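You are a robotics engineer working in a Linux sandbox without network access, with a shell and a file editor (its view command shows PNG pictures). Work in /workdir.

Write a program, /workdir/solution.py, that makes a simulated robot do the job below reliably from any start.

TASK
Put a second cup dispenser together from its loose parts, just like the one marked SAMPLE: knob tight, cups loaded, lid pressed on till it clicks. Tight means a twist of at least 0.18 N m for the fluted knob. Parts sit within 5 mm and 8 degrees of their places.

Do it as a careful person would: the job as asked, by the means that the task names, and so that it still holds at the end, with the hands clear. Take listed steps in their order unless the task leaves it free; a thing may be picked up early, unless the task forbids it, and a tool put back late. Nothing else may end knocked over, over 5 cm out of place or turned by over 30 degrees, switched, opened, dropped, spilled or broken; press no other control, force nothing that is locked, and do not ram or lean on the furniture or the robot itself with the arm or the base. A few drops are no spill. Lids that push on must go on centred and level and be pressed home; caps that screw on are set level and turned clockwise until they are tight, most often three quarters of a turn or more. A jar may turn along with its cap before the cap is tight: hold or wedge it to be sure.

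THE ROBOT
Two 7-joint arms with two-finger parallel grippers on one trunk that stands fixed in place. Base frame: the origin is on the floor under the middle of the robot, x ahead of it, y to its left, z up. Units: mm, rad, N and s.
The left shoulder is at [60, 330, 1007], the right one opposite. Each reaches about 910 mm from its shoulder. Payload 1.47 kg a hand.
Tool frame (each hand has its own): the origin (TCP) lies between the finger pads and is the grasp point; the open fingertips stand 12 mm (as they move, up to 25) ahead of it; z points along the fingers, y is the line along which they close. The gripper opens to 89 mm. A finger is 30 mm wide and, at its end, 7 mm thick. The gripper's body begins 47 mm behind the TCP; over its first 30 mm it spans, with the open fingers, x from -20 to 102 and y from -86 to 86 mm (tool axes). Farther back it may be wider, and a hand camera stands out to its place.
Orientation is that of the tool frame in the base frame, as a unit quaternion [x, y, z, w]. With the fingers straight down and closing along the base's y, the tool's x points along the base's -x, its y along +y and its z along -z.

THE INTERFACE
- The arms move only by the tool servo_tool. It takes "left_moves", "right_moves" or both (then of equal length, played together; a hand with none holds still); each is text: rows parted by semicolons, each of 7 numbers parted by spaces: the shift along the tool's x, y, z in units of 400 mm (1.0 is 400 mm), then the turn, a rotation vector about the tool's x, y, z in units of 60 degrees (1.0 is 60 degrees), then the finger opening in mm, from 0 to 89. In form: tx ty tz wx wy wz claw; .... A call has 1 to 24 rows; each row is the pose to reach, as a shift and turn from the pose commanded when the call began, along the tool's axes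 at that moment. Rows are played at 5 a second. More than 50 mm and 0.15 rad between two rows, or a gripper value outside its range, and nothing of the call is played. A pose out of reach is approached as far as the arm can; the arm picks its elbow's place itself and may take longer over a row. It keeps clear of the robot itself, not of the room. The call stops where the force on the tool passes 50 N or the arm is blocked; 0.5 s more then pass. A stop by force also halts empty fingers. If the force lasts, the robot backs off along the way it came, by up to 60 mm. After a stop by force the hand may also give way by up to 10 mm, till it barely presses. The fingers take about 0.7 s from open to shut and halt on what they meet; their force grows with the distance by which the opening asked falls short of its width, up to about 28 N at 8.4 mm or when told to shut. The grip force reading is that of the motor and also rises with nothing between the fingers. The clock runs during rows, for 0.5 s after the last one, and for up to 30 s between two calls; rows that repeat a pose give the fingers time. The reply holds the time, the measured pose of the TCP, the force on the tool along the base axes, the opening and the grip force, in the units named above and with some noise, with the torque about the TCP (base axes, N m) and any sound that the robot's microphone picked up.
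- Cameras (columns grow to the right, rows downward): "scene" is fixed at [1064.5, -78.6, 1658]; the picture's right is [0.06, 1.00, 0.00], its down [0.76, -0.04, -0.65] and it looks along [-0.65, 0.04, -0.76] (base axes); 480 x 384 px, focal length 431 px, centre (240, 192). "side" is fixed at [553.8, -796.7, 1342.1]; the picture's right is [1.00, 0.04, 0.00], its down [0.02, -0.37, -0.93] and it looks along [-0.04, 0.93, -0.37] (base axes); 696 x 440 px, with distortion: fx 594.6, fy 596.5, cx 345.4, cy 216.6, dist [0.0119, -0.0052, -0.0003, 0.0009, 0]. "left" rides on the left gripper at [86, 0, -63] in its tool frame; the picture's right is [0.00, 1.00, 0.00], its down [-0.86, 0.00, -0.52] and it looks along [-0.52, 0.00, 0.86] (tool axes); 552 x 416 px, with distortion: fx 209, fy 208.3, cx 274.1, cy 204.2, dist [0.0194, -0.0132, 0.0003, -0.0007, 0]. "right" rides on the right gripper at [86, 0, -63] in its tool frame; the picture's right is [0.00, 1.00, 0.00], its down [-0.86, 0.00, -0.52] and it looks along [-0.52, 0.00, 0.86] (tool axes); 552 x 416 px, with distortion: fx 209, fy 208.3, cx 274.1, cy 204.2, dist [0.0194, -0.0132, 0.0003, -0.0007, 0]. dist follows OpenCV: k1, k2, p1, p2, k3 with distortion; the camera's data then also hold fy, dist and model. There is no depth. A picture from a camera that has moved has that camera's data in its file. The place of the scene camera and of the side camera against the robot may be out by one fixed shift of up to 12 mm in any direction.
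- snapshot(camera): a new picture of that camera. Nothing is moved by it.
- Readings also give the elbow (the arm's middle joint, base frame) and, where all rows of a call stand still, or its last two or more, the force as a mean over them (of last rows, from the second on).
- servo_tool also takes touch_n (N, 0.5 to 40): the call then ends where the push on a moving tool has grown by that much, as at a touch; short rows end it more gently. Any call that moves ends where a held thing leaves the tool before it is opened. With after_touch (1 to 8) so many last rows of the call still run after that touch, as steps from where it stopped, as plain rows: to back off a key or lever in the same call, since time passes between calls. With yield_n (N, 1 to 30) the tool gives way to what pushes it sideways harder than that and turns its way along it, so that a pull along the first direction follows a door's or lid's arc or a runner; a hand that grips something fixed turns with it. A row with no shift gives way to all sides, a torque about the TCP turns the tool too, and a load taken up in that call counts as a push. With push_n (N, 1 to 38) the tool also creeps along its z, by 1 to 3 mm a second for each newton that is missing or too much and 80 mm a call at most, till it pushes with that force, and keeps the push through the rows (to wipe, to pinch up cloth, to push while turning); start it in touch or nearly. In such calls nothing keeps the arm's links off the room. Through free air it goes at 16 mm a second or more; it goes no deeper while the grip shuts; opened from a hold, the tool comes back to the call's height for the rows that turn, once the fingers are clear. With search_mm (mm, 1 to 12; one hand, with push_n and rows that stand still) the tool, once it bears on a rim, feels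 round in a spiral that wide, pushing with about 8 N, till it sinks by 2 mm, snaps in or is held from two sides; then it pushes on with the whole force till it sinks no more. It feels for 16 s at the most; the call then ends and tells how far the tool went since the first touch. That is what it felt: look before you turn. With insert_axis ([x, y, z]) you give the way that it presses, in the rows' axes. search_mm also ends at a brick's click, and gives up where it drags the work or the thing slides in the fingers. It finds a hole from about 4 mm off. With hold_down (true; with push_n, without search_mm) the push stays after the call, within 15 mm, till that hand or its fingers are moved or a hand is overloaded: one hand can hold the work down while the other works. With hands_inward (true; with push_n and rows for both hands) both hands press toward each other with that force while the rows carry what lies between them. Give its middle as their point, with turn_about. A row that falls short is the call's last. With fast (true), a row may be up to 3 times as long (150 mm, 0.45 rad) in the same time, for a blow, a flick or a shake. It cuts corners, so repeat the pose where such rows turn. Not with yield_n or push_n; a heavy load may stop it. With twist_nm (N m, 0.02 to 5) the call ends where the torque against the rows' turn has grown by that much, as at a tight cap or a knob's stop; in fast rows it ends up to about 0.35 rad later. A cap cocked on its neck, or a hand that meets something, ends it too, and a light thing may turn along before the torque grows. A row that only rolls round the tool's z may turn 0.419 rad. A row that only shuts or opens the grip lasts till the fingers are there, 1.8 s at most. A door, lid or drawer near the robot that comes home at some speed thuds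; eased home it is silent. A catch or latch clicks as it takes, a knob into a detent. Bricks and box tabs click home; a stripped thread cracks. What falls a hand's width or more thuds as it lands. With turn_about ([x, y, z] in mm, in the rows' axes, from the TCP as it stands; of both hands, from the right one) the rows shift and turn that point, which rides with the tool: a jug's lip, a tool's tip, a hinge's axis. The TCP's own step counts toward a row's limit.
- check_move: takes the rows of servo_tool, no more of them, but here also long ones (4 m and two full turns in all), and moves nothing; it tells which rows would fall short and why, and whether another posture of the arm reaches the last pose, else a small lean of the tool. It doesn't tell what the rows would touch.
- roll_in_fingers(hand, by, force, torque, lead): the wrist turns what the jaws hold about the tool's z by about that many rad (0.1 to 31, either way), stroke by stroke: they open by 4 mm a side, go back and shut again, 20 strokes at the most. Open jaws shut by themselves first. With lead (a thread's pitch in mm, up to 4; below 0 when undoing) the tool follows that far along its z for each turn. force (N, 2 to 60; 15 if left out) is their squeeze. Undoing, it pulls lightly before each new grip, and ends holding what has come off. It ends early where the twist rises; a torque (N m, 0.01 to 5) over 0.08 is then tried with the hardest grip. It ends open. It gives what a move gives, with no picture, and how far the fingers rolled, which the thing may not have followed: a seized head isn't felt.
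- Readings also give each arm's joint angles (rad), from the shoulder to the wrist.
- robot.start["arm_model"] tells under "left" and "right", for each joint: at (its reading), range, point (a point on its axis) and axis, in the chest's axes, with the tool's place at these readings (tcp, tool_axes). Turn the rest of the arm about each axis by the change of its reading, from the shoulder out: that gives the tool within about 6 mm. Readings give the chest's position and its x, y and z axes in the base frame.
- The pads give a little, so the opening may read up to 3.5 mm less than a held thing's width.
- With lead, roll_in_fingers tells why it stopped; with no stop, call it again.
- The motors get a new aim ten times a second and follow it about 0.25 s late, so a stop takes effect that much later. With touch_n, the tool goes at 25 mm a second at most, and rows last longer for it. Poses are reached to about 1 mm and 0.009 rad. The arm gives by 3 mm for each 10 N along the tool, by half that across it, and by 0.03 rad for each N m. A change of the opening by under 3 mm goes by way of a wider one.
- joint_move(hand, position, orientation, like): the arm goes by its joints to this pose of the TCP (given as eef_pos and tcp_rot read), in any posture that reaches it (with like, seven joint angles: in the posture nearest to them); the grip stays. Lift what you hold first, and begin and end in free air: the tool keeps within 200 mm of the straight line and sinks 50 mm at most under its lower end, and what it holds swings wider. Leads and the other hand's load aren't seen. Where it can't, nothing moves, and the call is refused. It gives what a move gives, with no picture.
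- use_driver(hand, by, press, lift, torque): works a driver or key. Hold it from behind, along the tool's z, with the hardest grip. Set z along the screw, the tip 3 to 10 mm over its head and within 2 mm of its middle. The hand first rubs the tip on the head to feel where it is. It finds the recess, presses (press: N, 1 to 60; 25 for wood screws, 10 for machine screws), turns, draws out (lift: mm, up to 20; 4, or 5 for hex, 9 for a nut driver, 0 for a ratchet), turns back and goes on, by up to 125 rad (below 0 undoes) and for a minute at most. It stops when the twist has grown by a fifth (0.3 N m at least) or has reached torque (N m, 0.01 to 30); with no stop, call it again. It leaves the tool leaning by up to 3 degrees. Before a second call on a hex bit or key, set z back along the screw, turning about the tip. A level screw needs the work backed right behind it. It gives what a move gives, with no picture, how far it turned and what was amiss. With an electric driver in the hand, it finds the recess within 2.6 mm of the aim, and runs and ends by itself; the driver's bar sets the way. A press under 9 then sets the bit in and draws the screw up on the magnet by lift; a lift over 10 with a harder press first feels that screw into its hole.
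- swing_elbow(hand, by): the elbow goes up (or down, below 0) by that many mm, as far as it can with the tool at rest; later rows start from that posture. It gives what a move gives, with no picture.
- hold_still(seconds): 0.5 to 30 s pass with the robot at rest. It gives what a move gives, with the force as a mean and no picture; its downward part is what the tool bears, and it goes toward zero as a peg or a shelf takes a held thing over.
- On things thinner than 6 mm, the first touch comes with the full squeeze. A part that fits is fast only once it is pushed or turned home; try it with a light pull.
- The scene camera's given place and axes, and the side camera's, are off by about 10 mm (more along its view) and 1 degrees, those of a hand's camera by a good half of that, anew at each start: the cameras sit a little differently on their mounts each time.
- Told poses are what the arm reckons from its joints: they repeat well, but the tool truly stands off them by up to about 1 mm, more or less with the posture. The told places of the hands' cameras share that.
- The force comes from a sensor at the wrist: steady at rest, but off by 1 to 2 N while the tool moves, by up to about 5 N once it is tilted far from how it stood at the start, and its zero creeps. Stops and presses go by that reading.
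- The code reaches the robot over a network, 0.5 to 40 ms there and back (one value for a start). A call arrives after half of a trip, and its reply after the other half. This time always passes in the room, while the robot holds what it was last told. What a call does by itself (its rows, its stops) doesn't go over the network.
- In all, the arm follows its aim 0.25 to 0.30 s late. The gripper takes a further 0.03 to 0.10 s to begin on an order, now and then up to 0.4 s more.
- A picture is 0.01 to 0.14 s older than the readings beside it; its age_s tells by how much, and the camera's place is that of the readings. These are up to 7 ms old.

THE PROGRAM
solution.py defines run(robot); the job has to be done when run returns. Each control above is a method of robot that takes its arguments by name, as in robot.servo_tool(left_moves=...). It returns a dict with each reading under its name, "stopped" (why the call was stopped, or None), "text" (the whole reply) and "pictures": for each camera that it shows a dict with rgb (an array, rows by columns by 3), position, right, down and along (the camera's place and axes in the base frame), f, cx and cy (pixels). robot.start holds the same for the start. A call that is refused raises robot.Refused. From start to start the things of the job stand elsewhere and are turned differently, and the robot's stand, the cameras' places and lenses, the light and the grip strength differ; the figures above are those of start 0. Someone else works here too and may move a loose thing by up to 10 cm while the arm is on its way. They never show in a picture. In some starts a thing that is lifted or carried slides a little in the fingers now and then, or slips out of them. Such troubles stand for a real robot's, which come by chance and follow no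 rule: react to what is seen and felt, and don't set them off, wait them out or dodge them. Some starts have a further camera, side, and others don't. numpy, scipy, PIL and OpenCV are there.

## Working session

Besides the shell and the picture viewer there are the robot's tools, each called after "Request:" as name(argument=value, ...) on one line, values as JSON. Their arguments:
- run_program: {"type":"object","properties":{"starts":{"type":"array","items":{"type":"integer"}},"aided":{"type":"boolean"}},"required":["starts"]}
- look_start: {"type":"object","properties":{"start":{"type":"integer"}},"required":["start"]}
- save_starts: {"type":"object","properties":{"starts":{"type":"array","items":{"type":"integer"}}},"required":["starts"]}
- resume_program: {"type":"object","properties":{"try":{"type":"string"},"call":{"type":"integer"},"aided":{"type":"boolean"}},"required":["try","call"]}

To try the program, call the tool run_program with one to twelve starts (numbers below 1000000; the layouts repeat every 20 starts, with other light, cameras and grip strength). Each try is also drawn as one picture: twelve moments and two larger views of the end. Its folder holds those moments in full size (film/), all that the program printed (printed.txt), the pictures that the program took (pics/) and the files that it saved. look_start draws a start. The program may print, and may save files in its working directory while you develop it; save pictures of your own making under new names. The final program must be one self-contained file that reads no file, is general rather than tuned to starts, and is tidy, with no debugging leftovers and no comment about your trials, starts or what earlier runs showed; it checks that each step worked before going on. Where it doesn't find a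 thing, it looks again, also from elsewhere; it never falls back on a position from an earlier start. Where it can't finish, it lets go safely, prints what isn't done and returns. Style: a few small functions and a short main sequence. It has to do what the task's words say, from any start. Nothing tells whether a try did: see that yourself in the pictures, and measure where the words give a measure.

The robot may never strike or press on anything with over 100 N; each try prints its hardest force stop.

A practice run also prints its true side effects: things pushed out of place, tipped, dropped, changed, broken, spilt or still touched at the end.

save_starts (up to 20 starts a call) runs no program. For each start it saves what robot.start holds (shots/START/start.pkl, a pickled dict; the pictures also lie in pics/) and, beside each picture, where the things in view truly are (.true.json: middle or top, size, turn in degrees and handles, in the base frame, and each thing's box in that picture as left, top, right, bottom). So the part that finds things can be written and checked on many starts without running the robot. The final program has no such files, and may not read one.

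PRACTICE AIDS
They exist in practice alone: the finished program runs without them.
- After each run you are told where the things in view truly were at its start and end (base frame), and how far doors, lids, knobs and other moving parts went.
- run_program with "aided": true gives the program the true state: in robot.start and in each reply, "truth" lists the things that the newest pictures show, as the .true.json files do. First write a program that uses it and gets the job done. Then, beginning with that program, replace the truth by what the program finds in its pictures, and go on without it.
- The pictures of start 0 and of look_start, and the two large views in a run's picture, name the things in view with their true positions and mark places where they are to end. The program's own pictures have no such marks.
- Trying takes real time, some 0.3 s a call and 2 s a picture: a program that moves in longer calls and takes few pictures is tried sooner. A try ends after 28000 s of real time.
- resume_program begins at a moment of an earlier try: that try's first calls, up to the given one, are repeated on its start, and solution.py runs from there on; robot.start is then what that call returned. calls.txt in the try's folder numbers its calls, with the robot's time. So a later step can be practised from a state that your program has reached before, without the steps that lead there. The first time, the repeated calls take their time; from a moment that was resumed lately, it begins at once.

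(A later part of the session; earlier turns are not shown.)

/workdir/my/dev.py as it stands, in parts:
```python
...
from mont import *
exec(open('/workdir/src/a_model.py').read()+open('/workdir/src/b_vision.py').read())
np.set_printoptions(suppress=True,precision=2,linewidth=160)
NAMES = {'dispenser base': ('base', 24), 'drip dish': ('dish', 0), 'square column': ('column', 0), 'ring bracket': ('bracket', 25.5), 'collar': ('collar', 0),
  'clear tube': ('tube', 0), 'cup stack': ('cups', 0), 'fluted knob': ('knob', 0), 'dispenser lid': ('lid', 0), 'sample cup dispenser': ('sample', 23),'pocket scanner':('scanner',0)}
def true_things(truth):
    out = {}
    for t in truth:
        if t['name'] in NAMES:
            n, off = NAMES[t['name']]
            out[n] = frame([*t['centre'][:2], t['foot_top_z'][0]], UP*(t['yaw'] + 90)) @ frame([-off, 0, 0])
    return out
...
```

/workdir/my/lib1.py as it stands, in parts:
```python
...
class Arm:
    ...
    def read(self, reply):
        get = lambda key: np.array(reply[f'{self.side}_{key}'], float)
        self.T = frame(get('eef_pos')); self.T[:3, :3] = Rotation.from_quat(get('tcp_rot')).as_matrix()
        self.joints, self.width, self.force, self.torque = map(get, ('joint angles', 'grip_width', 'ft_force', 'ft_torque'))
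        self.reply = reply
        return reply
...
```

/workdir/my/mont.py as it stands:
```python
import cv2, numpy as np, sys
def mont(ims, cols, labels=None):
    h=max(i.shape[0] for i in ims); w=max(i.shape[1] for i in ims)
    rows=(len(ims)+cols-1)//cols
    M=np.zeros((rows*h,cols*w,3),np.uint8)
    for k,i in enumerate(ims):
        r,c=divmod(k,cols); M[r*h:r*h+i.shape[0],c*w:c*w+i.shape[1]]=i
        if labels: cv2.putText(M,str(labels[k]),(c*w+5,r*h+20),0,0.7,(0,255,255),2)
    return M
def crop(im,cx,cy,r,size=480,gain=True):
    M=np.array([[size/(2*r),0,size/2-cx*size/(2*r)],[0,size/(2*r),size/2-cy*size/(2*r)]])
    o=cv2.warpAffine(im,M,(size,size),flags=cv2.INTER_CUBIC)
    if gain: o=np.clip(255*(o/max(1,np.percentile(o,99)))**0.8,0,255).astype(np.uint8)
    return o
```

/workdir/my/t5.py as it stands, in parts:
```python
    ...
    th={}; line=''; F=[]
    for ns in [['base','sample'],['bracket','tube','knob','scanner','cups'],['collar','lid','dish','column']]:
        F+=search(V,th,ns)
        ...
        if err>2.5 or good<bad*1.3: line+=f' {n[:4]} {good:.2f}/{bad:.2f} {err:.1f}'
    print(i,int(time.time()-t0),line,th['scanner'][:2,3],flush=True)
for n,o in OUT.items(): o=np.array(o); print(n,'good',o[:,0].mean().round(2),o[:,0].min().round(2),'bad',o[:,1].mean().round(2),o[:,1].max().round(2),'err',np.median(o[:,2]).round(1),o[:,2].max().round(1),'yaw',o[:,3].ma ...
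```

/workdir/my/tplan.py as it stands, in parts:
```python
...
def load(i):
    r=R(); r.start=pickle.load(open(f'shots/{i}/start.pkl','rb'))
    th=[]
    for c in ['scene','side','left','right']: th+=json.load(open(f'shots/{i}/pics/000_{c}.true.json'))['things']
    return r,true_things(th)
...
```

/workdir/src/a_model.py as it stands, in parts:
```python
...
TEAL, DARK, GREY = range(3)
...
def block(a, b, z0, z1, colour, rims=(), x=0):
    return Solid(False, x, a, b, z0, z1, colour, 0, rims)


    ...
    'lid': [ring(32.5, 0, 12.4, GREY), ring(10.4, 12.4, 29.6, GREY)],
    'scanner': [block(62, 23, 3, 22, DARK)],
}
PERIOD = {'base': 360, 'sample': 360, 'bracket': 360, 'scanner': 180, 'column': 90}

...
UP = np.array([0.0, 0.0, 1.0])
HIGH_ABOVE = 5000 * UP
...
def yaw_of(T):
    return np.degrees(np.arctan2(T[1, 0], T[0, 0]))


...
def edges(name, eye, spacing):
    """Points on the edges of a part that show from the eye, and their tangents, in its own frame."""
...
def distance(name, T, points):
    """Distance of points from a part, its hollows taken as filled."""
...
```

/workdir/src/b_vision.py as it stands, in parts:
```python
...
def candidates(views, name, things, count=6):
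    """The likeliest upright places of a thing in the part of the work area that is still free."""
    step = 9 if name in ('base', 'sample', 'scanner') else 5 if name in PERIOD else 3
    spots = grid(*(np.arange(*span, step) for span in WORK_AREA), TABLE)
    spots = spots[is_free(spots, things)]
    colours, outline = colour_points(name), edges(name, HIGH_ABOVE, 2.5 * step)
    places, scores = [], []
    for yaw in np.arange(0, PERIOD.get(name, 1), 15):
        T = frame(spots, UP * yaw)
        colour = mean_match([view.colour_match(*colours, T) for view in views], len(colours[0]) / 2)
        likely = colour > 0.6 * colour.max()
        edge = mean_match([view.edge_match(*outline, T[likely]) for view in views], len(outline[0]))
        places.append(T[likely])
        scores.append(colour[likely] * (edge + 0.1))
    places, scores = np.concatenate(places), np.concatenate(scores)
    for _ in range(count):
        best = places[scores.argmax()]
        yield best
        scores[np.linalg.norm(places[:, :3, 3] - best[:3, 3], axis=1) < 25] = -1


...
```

View /workdir/my/scene_0.png

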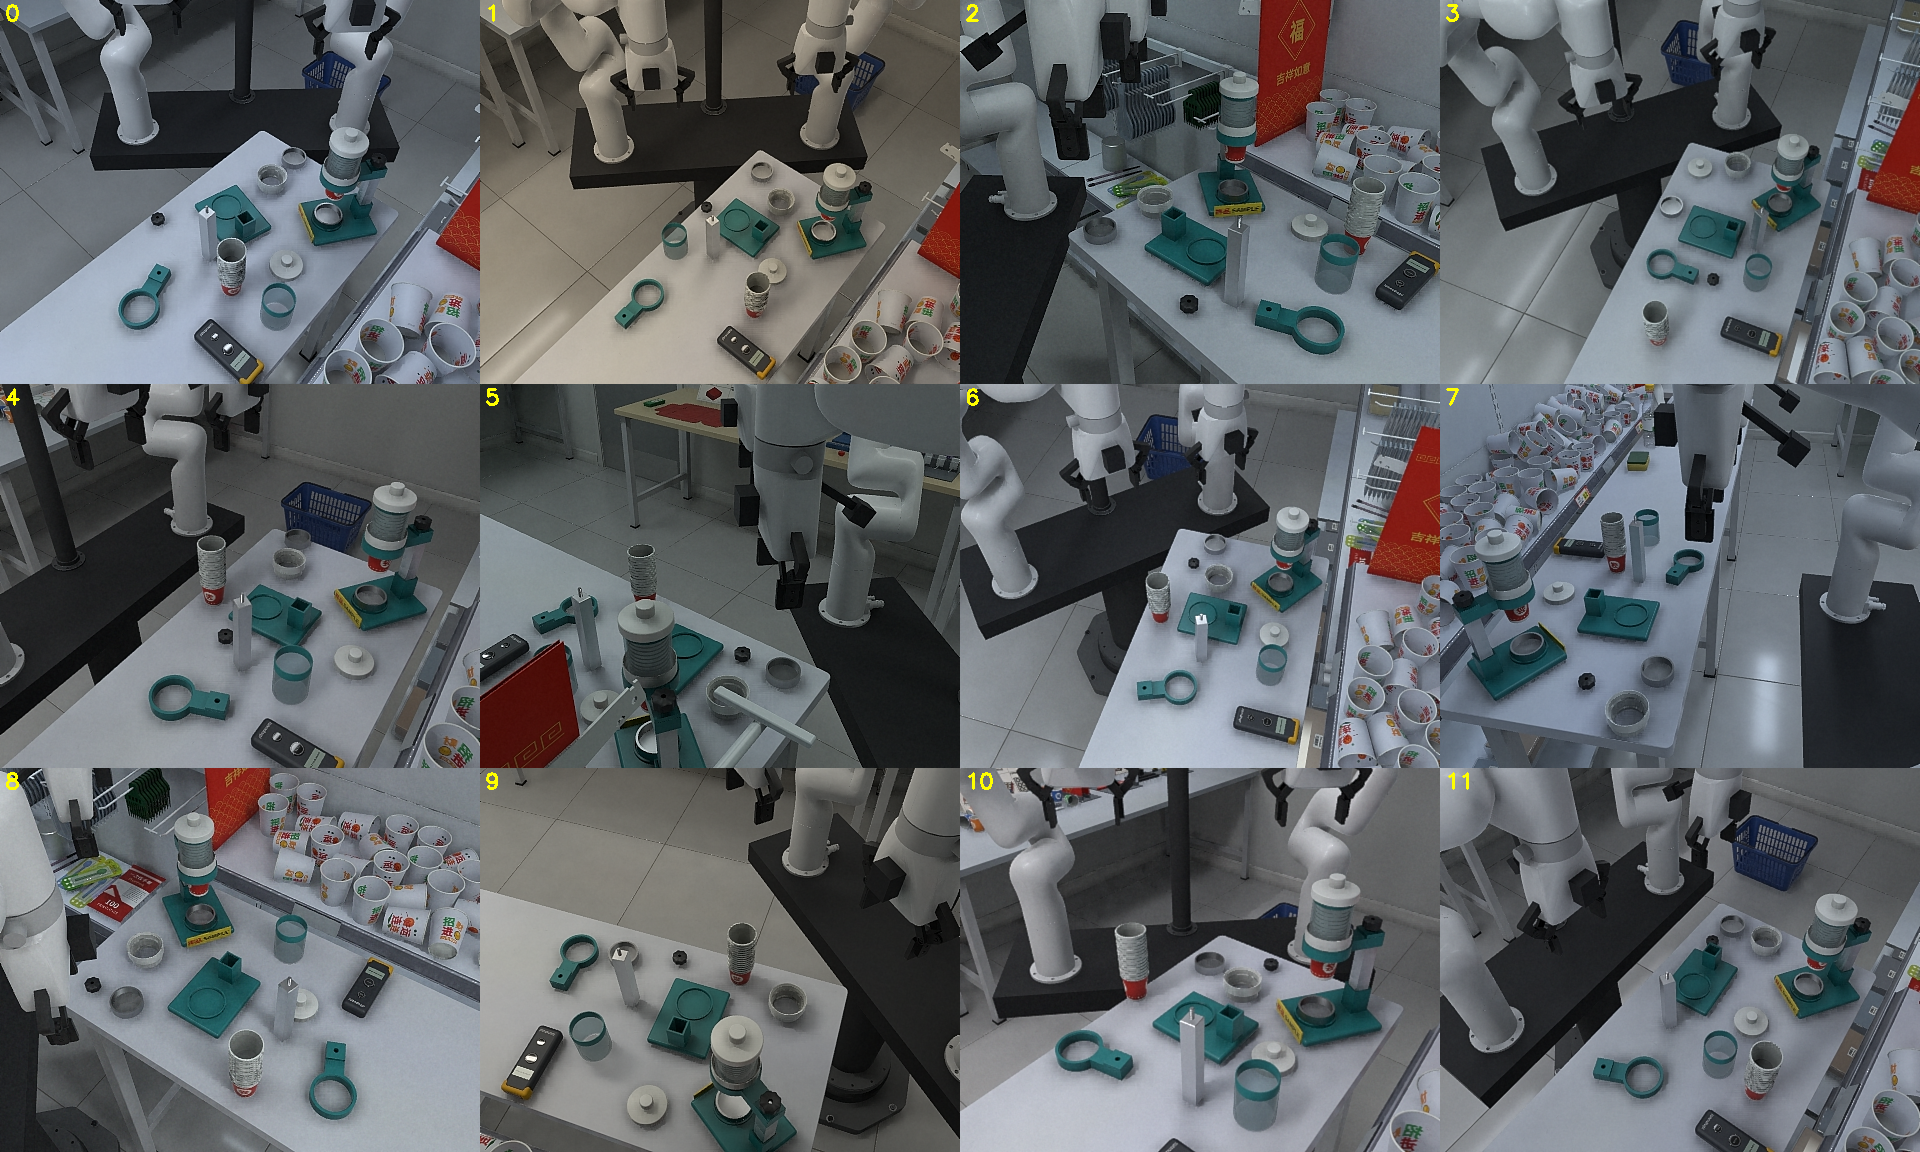

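```bash
cd /workdir && python3 - <<'E'
exec(open('my/dev.py').read())
for i in range(20):
    th={}
    for c in ['scene','side','left','right']:
        try:
            for t in json.load(open(f'shots/{i}/pics/000_{c}.true.json'))['things']: th[t['name']]=t
        except FileNotFoundError: pass
    L=pickle.load(open(glob.glob(f'/workdir/runs/01[01]_start{i+20}/log.pkl')[0],'rb'))
    for t in L[0]['truth'] or []: th.setdefault(t['name'],t)
    tr=true_things(th.values())
    s=th.get('pocket scanner')
    print(i,s and (s['centre'],s['yaw']), s and sorted((round(float(distance('scanner',tr['scanner'],tr[n][:3,3]+10*UP))),n) for n in tr if n!='scanner')[:2], [n for n in th if n not in NAMES][:8])
E
```

```text
0 None None ['gift bag cord']
1 None None []
2 None None ['gift bag cord']
3 None None []
4 None None []
5 None None ['gift bag cord']
6 None None []
7 None None ['scanner power key']
8 None None []
9 None None []
10 None None ['gift bag cord', 'flat gift bag', 'coin print paper cup']
11 ([666.0, -280.0, 912.0], -90.0) [(77, 'cups'), (90, 'tube')] ['scanner power key', 'scan key']
12 None None []
13 None None ['flat gift bag']
14 ([566.0, -180.0, 912.0], -90.0) [(51, 'cups'), (75, 'tube')] ['scanner power key', 'scan key', 'orange print paper cup', 'coin print paper cup', 'blank ticket holder']
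15 None None ['scanner power key', 'scan key']
16 None None []
17 None None ['gift bag cord']
18 ([716.0, -230.0, 912.0], -90.0) [(66, 'cups'), (88, 'tube')] ['scanner power key', 'scan key']
19 None None []
```

```bash
cd /workdir && python3 - <<'E'
s=open('src/a_model.py').read()
s=s.replace("    'scanner': [block(62, 23, 3, 22, DARK)],\n","").replace("'scanner': 180, ","")
open('src/a_model.py','w').write(s)
s=open('src/b_vision.py').read()
s=s.replace("step = 9 if name in ('base', 'sample', 'scanner') else 5 if name in PERIOD else 3","step = {'base': 9, 'sample': 9, 'bracket': 5}.get(name, 3)")
s=s.replace("edges(name, HIGH_ABOVE, 2.5 * step)","edges(name, HIGH_ABOVE, (4 if name == 'column' else 2.5) * step)")
s=s.replace("axis=1) < 25] = -1","axis=1) < 5 * step] = -1")
open('src/b_vision.py','w').write(s)
s=open('my/dev.py').read()
s=s.replace(",'pocket scanner':('scanner',0)","")
open('my/dev.py','w').write(s)
s=open('my/t5.py').read()
s=s.replace("'scanner','cups'","'cups'").replace(",th['scanner'][:2,3]","")
open('my/t5.py','w').write(s)
E
export OMP_NUM_THREADS=1 OPENBLAS_NUM_THREADS=1
(python3 my/t5.py 0.8 $(seq 20 29) > /tmp/a.txt 2>&1 & python3 my/t5.py 0.8 $(seq 30 39) > /tmp/b.txt 2>&1; wait; cat /tmp/a.txt /tmp/b.txt)
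```

```text
20 39 
21 38 
22 36 
23 36  dish 0.34/0.26 0.3
24 34 
25 34 
26 36 
27 35  samp 0.19/0.06 2.7 dish 0.33/0.27 1.1 coll 0.31/0.19 2.5
28 36  dish 0.35/0.27 0.9
29 35 
base good 0.31 0.26 bad 0.17 0.21 err 0.8 1.2 yaw 0.6
sample good 0.28 0.19 bad 0.09 0.14 err 0.7 2.7 yaw 2.5
knob good 0.53 0.47 bad 0.11 0.14 err 0.6 1.4 yaw 0.0
bracket good 0.44 0.36 bad 0.09 0.16 err 0.8 1.6 yaw 0.5
tube good 0.45 0.36 bad 0.02 0.08 err 0.9 1.8 yaw 0.0
cups good 0.42 0.36 bad 0.12 0.15 err 0.7 2.1 yaw 0.0
lid good 0.51 0.49 bad 0.23 0.25 err 0.6 1.6 yaw 0.0
column good 0.45 0.36 bad 0.18 0.29 err 0.8 1.4 yaw 1.3
dish good 0.36 0.33 bad 0.26 0.28 err 0.8 1.2 yaw 0.0
collar good 0.33 0.31 bad 0.2 0.22 err 1.2 2.5 yaw 0.0
30 39 
31 37 
32 36  dish 0.36/0.28 0.5
33 35  dish 0.33/0.26 0.9
34 34  coll 0.30/0.24 0.7
35 34  samp 0.24/0.04 4.2
36 35  coll 0.30/0.23 1.8
37 35 
38 36  dish 0.32/0.26 0.5
39 36  dish 0.36/0.28 0.2
base good 0.33 0.28 bad 0.18 0.21 err 0.7 1.3 yaw 0.5
sample good 0.27 0.23 bad 0.09 0.14 err 0.9 4.2 yaw 0.7
knob good 0.55 0.43 bad 0.11 0.15 err 0.8 1.2 yaw 0.0
tube good 0.45 0.3 bad 0.02 0.07 err 1.1 1.8 yaw 0.0
bracket good 0.45 0.37 bad 0.09 0.14 err 1.0 1.4 yaw 0.6
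cups good 0.4 0.35 bad 0.12 0.18 err 0.9 1.5 yaw 0.0
lid good 0.52 0.48 bad 0.23 0.25 err 0.8 1.2 yaw 0.0
column good 0.45 0.41 bad 0.22 0.32 err 0.5 0.8 yaw 1.9
dish good 0.36 0.32 bad 0.25 0.28 err 0.5 1.0 yaw 0.0
collar good 0.33 0.3 bad 0.21 0.24 err 0.8 1.9 yaw 0.0
```

```bash
cd /workdir && python3 - <<'E'
exec(open('my/dev.py').read())
for i in range(20):
    th={}
    for c in ['scene','side','left','right']:
        try:
            for t in json.load(open(f'shots/{i}/pics/000_{c}.true.json'))['things']: th[t['name']]=t
        except FileNotFoundError: pass
    tr=true_things(th.values())
    P=np.array([tr[n][:2,3] for n in tr if n!='sample'])
    print(i,'sample',th['sample cup dispenser']['centre'],round(yaw_of(tr['sample'])),'base',th['dispenser base']['centre'][:2],round(yaw_of(tr['base'])),'range',P.min(0).round(),P.max(0).round(),[(n,t['centre'],t.get('size')) for n,t in th.items() if n not in NAMES and 'key' not in n])
E
ls runs; cat runs/006_start14/printed.txt | head -80
```

```text
0 sample [538.0, 162.0, 1031.0] 100 base [523.0, -60.0] 30 range [ 356. -239.] [745.  94.] [('gift bag cord', [679.0, 450.0, 1276.0], None)]
1 sample [537.0, 233.0, 1031.0] 100 base [499.0, 25.0] 46 range [ 330. -212.] [716. 124.] []
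2 sample [538.0, 162.0, 1031.0] 100 base [473.0, -13.0] 142 range [ 303. -182.] [747. 107.] []
3 sample [537.0, 233.0, 1031.0] 100 base [537.0, 28.0] 45 range [ 342. -191.] [732. 173.] []
4 sample [694.0, 134.0, 1031.0] 55 base [550.0, -10.0] 0 range [ 427. -255.] [714. 227.] []
5 sample [538.0, 162.0, 1031.0] 100 base [499.0, -46.0] 47 range [ 326. -212.] [692.  71.] []
6 sample [537.0, 233.0, 1031.0] 100 base [537.0, 28.0] 45 range [ 345. -119.] [716. 148.] []
7 sample [694.0, 134.0, 1031.0] 55 base [550.0, -10.0] 0 range [ 443. -310.] [702. 216.] []
8 sample [538.0, 162.0, 1031.0] 100 base [537.0, -42.0] 45 range [ 325. -266.] [696.  79.] []
9 sample [573.0, 268.0, 1031.0] 100 base [573.0, 64.0] 45 range [ 405. -167.] [744. 181.] []
10 sample [502.0, 197.0, 1031.0] 100 base [502.0, -7.0] 45 range [ 327. -205.] [679. 140.] [('gift bag cord', [644.0, 485.0, 1276.0], None), ('flat gift bag', [649.0, 490.0, 1108.0], [17.0, 249.0, 417.0])]
11 sample [644.0, 84.0, 1031.0] 55 base [438.0, -38.0] 93 range [ 400. -275.] [651. 137.] [('pocket scanner', [666.0, -280.0, 912.0], [48.0, 127.0, 24.0])]
12 sample [538.0, 232.0, 1031.0] 100 base [521.0, 5.0] 48 range [ 343. -153.] [728. 128.] []
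13 sample [538.0, 162.0, 1031.0] 100 base [501.0, -83.0] -49 range [ 313. -259.] [720.  82.] []
14 sample [544.0, 184.0, 1031.0] 55 base [400.0, 40.0] 0 range [ 274. -215.] [572. 204.] [('pocket scanner', [566.0, -180.0, 912.0], [48.0, 127.0, 24.0]), ('orange print paper cup', [734.0, -181.0, 931.0], [73.0, 73.0, 79.0]), ('coin print paper cup', [737.0, -98.0, 939.0], [73.0, 73.0, 79.0]), ('blank ticket holder', [690.0, -12.0, 885.0], None)]
15 sample [694.0, 134.0, 1031.0] 55 base [550.0, -10.0] 0 range [ 418. -248.] [742. 197.] []
16 sample [502.0, 268.0, 1031.0] 100 base [447.0, 0.0] -48 range [285. -94.] [663. 238.] []
17 sample [538.0, 162.0, 1031.0] 100 base [540.0, -55.0] 44 range [ 362. -240.] [745.  72.] []
18 sample [694.0, 134.0, 1031.0] 55 base [550.0, -10.0] 0 range [ 423. -272.] [732. 196.] [('pocket scanner', [716.0, -230.0, 912.0], [48.0, 127.0, 24.0])]
19 sample [538.0, 162.0, 1031.0] 100 base [545.0, -49.0] 47 range [ 358. -237.] [724.  64.] []
002_start14
003_start14
004_start14
005_start14
006_start14
007_start14
008_start14
009_start14
010_start20
010_start21
010_start22
010_start23
010_start24
010_start25
010_start26
010_start27
010_start28
010_start29
011_start30
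011_start31
011_start32
011_start33
011_start34
011_start35
011_start36
011_start37
011_start38
011_start39
['base', 'dish', 'column', 'bracket', 'collar', 'tube', 'cups', 'knob', 'lid', 'sample']
roll           r t=253.6 pose=[ 448.2   39.4 1093.  -112.8    0.1] F=[ 0.3 -0.3  0. ] T=[ 0.03  0.04 -0.01] w=39.3 gf=0.0 {'fingers rolled': '15.882', 'strokes': '6'}
       dispenser base [400.0, 40.0, 930.0] -90.0 0 [900.0, 961.0] | fluted knob [448.0, 40.0, 1076.0] -90.0 0 [1068.0, 1085.0]
94.83951759338379
plan collar left [401. 154. 943. -36.  20.] [ 373.   42. 1086.  -30.   20.] gaps [22. 34.]
  route gap 43.0 z 1270.0
  route gap 24.0 z 1269.0
grip           l t=269.2 pose=[400.8 153.8 942.4 -35.8  20. ] F=[ 0.2 -0.2 -0.1] T=[0.03 0.04 0.01] w=66.8 gf=28.0 
       dispenser base [400.0, 40.0, 930.0] -90.0 0 [900.0, 961.0] | collar [403.0, 152.0, 968.0] -81.0 0 [950.0, 986.0]
  route gap 18.0 z 1149.0
above          l t=274.9 pose=[ 372.4   42.5 1118.6  -29.9   20.2] F=[ 0.1 -0.5 -0.4] T=[0.07 0.01 0.03] w=66.8 gf=27.1 
       dispenser base [400.0, 40.0, 930.0] -90.0 0 [900.0, 961.0] | collar [370.0, 44.0, 1091.0] -75.0 6 [1069.0, 1113.0]
  route gap 18.0 z 1149.0
       dispenser base [400.0, 40.0, 930.0] -90.0 0 [900.0, 961.0] | collar [399.0, 155.0, 917.0] -81.0 0 [900.0, 935.0]
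grip           l t=284.7 pose=[396.7 157.4 942.3 -35.9  19.9] F=[ 0.  -0.4 -0.3] T=[0.04 0.   0.02] w=67.2 gf=27.7 
       dispenser base [400.0, 40.0, 930.0] -90.0 0 [900.0, 961.0] | collar [398.0, 156.0, 969.0] -81.0 1 [951.0, 987.0]
  route gap 18.0 z 1149.0
above          l t=290.4 pose=[ 372.6   42.5 1119.6  -29.8   19.9] F=[ 0.1 -0.3 -0.5] T=[ 0.02 -0.01  0.02] w=67.2 gf=27.7 
       dispenser base [400.0, 40.0, 930.0] -90.0 0 [900.0, 961.0] | collar [375.0, 41.0, 1095.0] -75.0 0 [1077.0, 1112.0]
touch          l t=294.7 pose=[ 373.1   41.2 1084.   -30.4   20.6] F=[-0.1 -0.1  0.8] T=[ 0.07 -0.01  0.04] w=67.2 gf=27.9 {'stopped': 'stopped in row 9 (left hand): the force on the tool changed by as much as was asked; the commanded p'}
      short [ 0.4 -0.7 -1.7 -0.4  0.6]
       dispenser base [400.0, 40.0, 930.0] -90.0 0 [900.0, 961.0] | collar [376.0, 40.0, 1059.0] -76.0 1 [1041.0, 1077.0]
push           l t=296.8 pose=[ 372.8   40.3 1083.1  -30.1   21.4] F=[-3.9  2.7 11.8] T=[ 0.33 -0.22  0.16] w=67.2 gf=27.5 
      short [ 0.1 -1.6 -2.6 -0.1  1.4]
       dispenser base [400.0, 40.0, 930.0] -90.0 0 [900.0, 961.0] | collar [376.0, 39.0, 1058.0] -75.0 2 [1040.0, 1077.0]
open           l t=298.3 pose=[ 372.7   40.4 1083.2  -30.1   21.3] F=[ 0.2 -0.2 -0.1] T=[0.03 0.02 0.02] w=81.2 gf=0.1 
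       dispenser base [400.0, 40.0, 930.0] -90.0 0 [900.0, 961.0] | collar [376.0, 39.0, 1059.0] -75.0 1 [1041.0, 1078.0]
182.6508252620697
plan tube right [ 424. -217.  971.   19.   30.] [ 371.   35. 1136.   45.   30.] gaps [67. 36.]
  route gap 40.0 z 1270.0
  route gap 41.0 z 1270.0
grip           r t=312.4 pose=[ 423.9 -217.   970.5   19.1   30.2] F=[ 0.3 -0.5  0.2] T=[0.05 0.06 0.04] w=58.0 gf=27.8 
       dispenser base [400.0, 40.0, 930.0] -90.0 0 [900.0, 961.0] | clear tube [430.0, -215.0, 989.0] 64.0 0 [951.0, 1027.0]
  route gap 17.0 z 1194.0
above          r t=319.1 pose=[ 371.4   35.2 1163.5   45.1   29.8] F=[ 0.1 -0.6 -0.4] T=[0.06 0.01 0.03] w=58.0 gf=27.6 
       dispenser base [400.0, 40.0, 930.0] -90.0 0 [900.0, 961.0] | clear tube [376.0, 40.0, 1131.0] 90.0 0 [1093.0, 1169.0]
touch          r t=323.3 pose=[ 370.9   36.  1133.8   45.1   30.6] F=[-0.1 -0.7  0.6] T=[0.02 0.01 0.01] w=58.0 gf=27.4 {'stopped': 'stopped in row 8 (right hand): the force on the tool changed by as much as was asked; the commanded '}
      short [-0.4  0.7 -2.1  0.1  0.6]
       dispenser base [400.0, 40.0, 930.0] -90.0 0 [900.0, 961.0] | clear tube [375.0, 41.0, 1101.0] 90.0 0 [1064.0, 1139.0]
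push           r t=325.4 pose=[ 370.4   35.9 1133.1   45.1   31.3] F=[-2.4 -1.6 11.2] T=[-0.1  -0.13  0.01] w=58.0 gf=28.3 
      short [-0.9  0.6 -2.8  0.1  1.3]
       dispenser base [400.0, 40.0, 930.0] -90.0 0 [900.0, 961.0] | clear tube [375.0, 41.0, 1101.0] 90.0 1 [1062.0, 1139.0]
open           r t=326.8 pose=[ 370.4   35.5 1133.2   45.1   31.3] F=[ 0.2 -0.6 -0.2] T=[0.08 0.02 0.04] w=72.4 gf=0.0 
       dispenser base [400.0, 40.0, 930.0] -90.0 0 [900.0, 961.0] | clear tube [375.0, 40.0, 1101.0] 90.0 2 [1062.0, 1139.0]
238.64879059791565
plan cups right [ 522. -110. 1039.   34.   30.] [ 371.   35. 1143.   45.   30.] gaps [83. 43.]
  route gap 25.0 z 1184.0
grip           r t=336.5 pose=[ 521.2 -109.9 1038.9   34.    30.2] F=[ 0.3 -0.6  0.1] T=[0.09 0.05 0.04] w=49.1 gf=27.8 
       dispenser base [400.0, 40.0, 930.0] -90.0 0 [900.0, 961.0] | cup stack [529.0, -106.0, 1019.0] 64.0 1 [950.0, 1087.0]
  route gap 18.0 z 1324.0
above          r t=343.3 pose=[ 371.3   34.4 1294.3   44.8   30.2] F=[ 0.4 -0.3 -0.2] T=[0.03 0.06 0.03] w=49.1 gf=27.8 
       dispenser base [400.0, 40.0, 930.0] -90.0 0 [900.0, 961.0] | cup stack [377.0, 39.0, 1224.0] 75.0 1 [1155.0, 1292.0]
touch          r t=352.2 pose=[ 370.8   34.9 1169.1   45.1   30.1] F=[ 0.  -0.4 -0.2] T=[0.03 0.05 0.02] w=49.1 gf=27.5 
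      short [-0.   0.1 26.   0.1  0.1]
       dispenser base [400.0, 40.0, 930.0] -90.0 0 [900.0, 961.0] | cup stack [376.0, 40.0, 1099.0] 75.0 0 [1030.0, 1167.0]
open           r t=353.2 pose=[ 370.8   34.9 1169.2   45.1   30.1] F=[ 0.2 -0.3 -0.1] T=[0.04 0.03 0.02] w=64.4 gf=0.1 
       dispenser base [400.0, 40.0, 930.0] -90.0 0 [900.0, 961.0] | cup stack [375.0, 40.0, 1064.0] 78.0 2 [995.0, 1133.0]
294.6468346118927
plan lid right [570.  17. 943.  73.  20.] [ 372.   36. 1175.   45.   20.] gaps [30.  8.]
  route gap 31.0 z 1228.0
grip           r t=363.2 pose=[570.8  16.9 943.6  72.9  20.1] F=[0.9 0.2 2.5] T=[-0.03 -0.02  0.01] w=21.6 gf=27.8 
       dispenser base [400.0, 40.0, 930.0] -90.0 0 [900.0, 961.0] | dispenser lid [571.0, 24.0, 964.0] -107.0 0 [949.0, 979.0]
  route gap 17.0 z 1228.0
above          r t=370.1 pose=[ 371.9   37.5 1198.6   45.2   20.1] F=[ 0.1 -0.6 -0.2] T=[0.08 0.03 0.02] w=21.6 gf=28.6 
       dispenser base [400.0, 40.0, 930.0] -90.0 0 [900.0, 961.0] | dispenser lid [376.0, 42.0, 1169.0] -139.0 0 [1154.0, 1184.0]
touch          r t=373.4 pose=[ 371.6   36.2 1181.6   44.6   20.3] F=[ 0.2 -0.5  1.1] T=[0.1  0.04 0.01] w=21.6 gf=28.0 {'stopped': 'stopped in row 4 (right hand): the force on the tool changed by as much as was asked; the commanded '}
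      short [-0.3  0.3  6.5 -0.4  0.3]
       dispenser base [400.0, 40.0, 930.0] -90.0 0 [900.0, 961.0] | dispenser lid [376.0, 41.0, 1152.0] -140.0 1 [1136.0, 1168.0]
push           r t=375.5 pose=[ 371.7   36.3 1180.3   44.6   20.6] F=[-0.2 -0.5  7.5] T=[0.2  0.18 0.02] w=21.6 gf=27.7 
      short [-0.2  0.4  5.2 -0.4  0.6]
       dispenser base [400.0, 40.0, 930.0] -90.0 0 [900.0, 961.0] | dispenser lid [376.0, 41.0, 1151.0] -140.0 1 [1135.0, 1167.0]
push           r t=377.6 pose=[ 371.3   35.6 1179.    44.6   20.9] F=[ 0.9  0.  11.8] T=[0.28 0.22 0.01] w=21.6 gf=27.4 
      short [-0.6 -0.3  3.9 -0.4  0.9]
       dispenser base [400.0, 40.0, 930.0] -90.0 0 [900.0, 961.0] | dispenser lid [376.0, 41.0, 1150.0] -140.0 3 [1132.0, 1167.0]
push           r t=380.0 pose=[ 370.3   35.8 1174.    44.9   20.6] F=[-2.3 -0.7 10.7] T=[ 0.09 -0.05  0.02] w=21.6 gf=27.4 {'heard': 'snap'}
      short [-1.6 -0.1 -1.1 -0.1  0.6]
       dispenser base [400.0, 40.0, 930.0] -90.0 0 [900.0, 961.0] | dispenser lid [375.0, 41.0, 1145.0] -140.0 0 [1130.0, 1161.0]
push           r t=382.1 pose=[ 369.1   36.4 1173.3   45.1   21.1] F=[-5.1 -1.8 19.7] T=[ 0.06 -0.08  0.03] w=21.6 gf=27.5 
      short [-2.8  0.5 -1.8  0.1  1.1]
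       dispenser base [400.0, 40.0, 930.0] -90.0 0 [900.0, 961.0] | dispenser lid [374.0, 41.0, 1145.0] -140.0 1 [1129.0, 1161.0]
```

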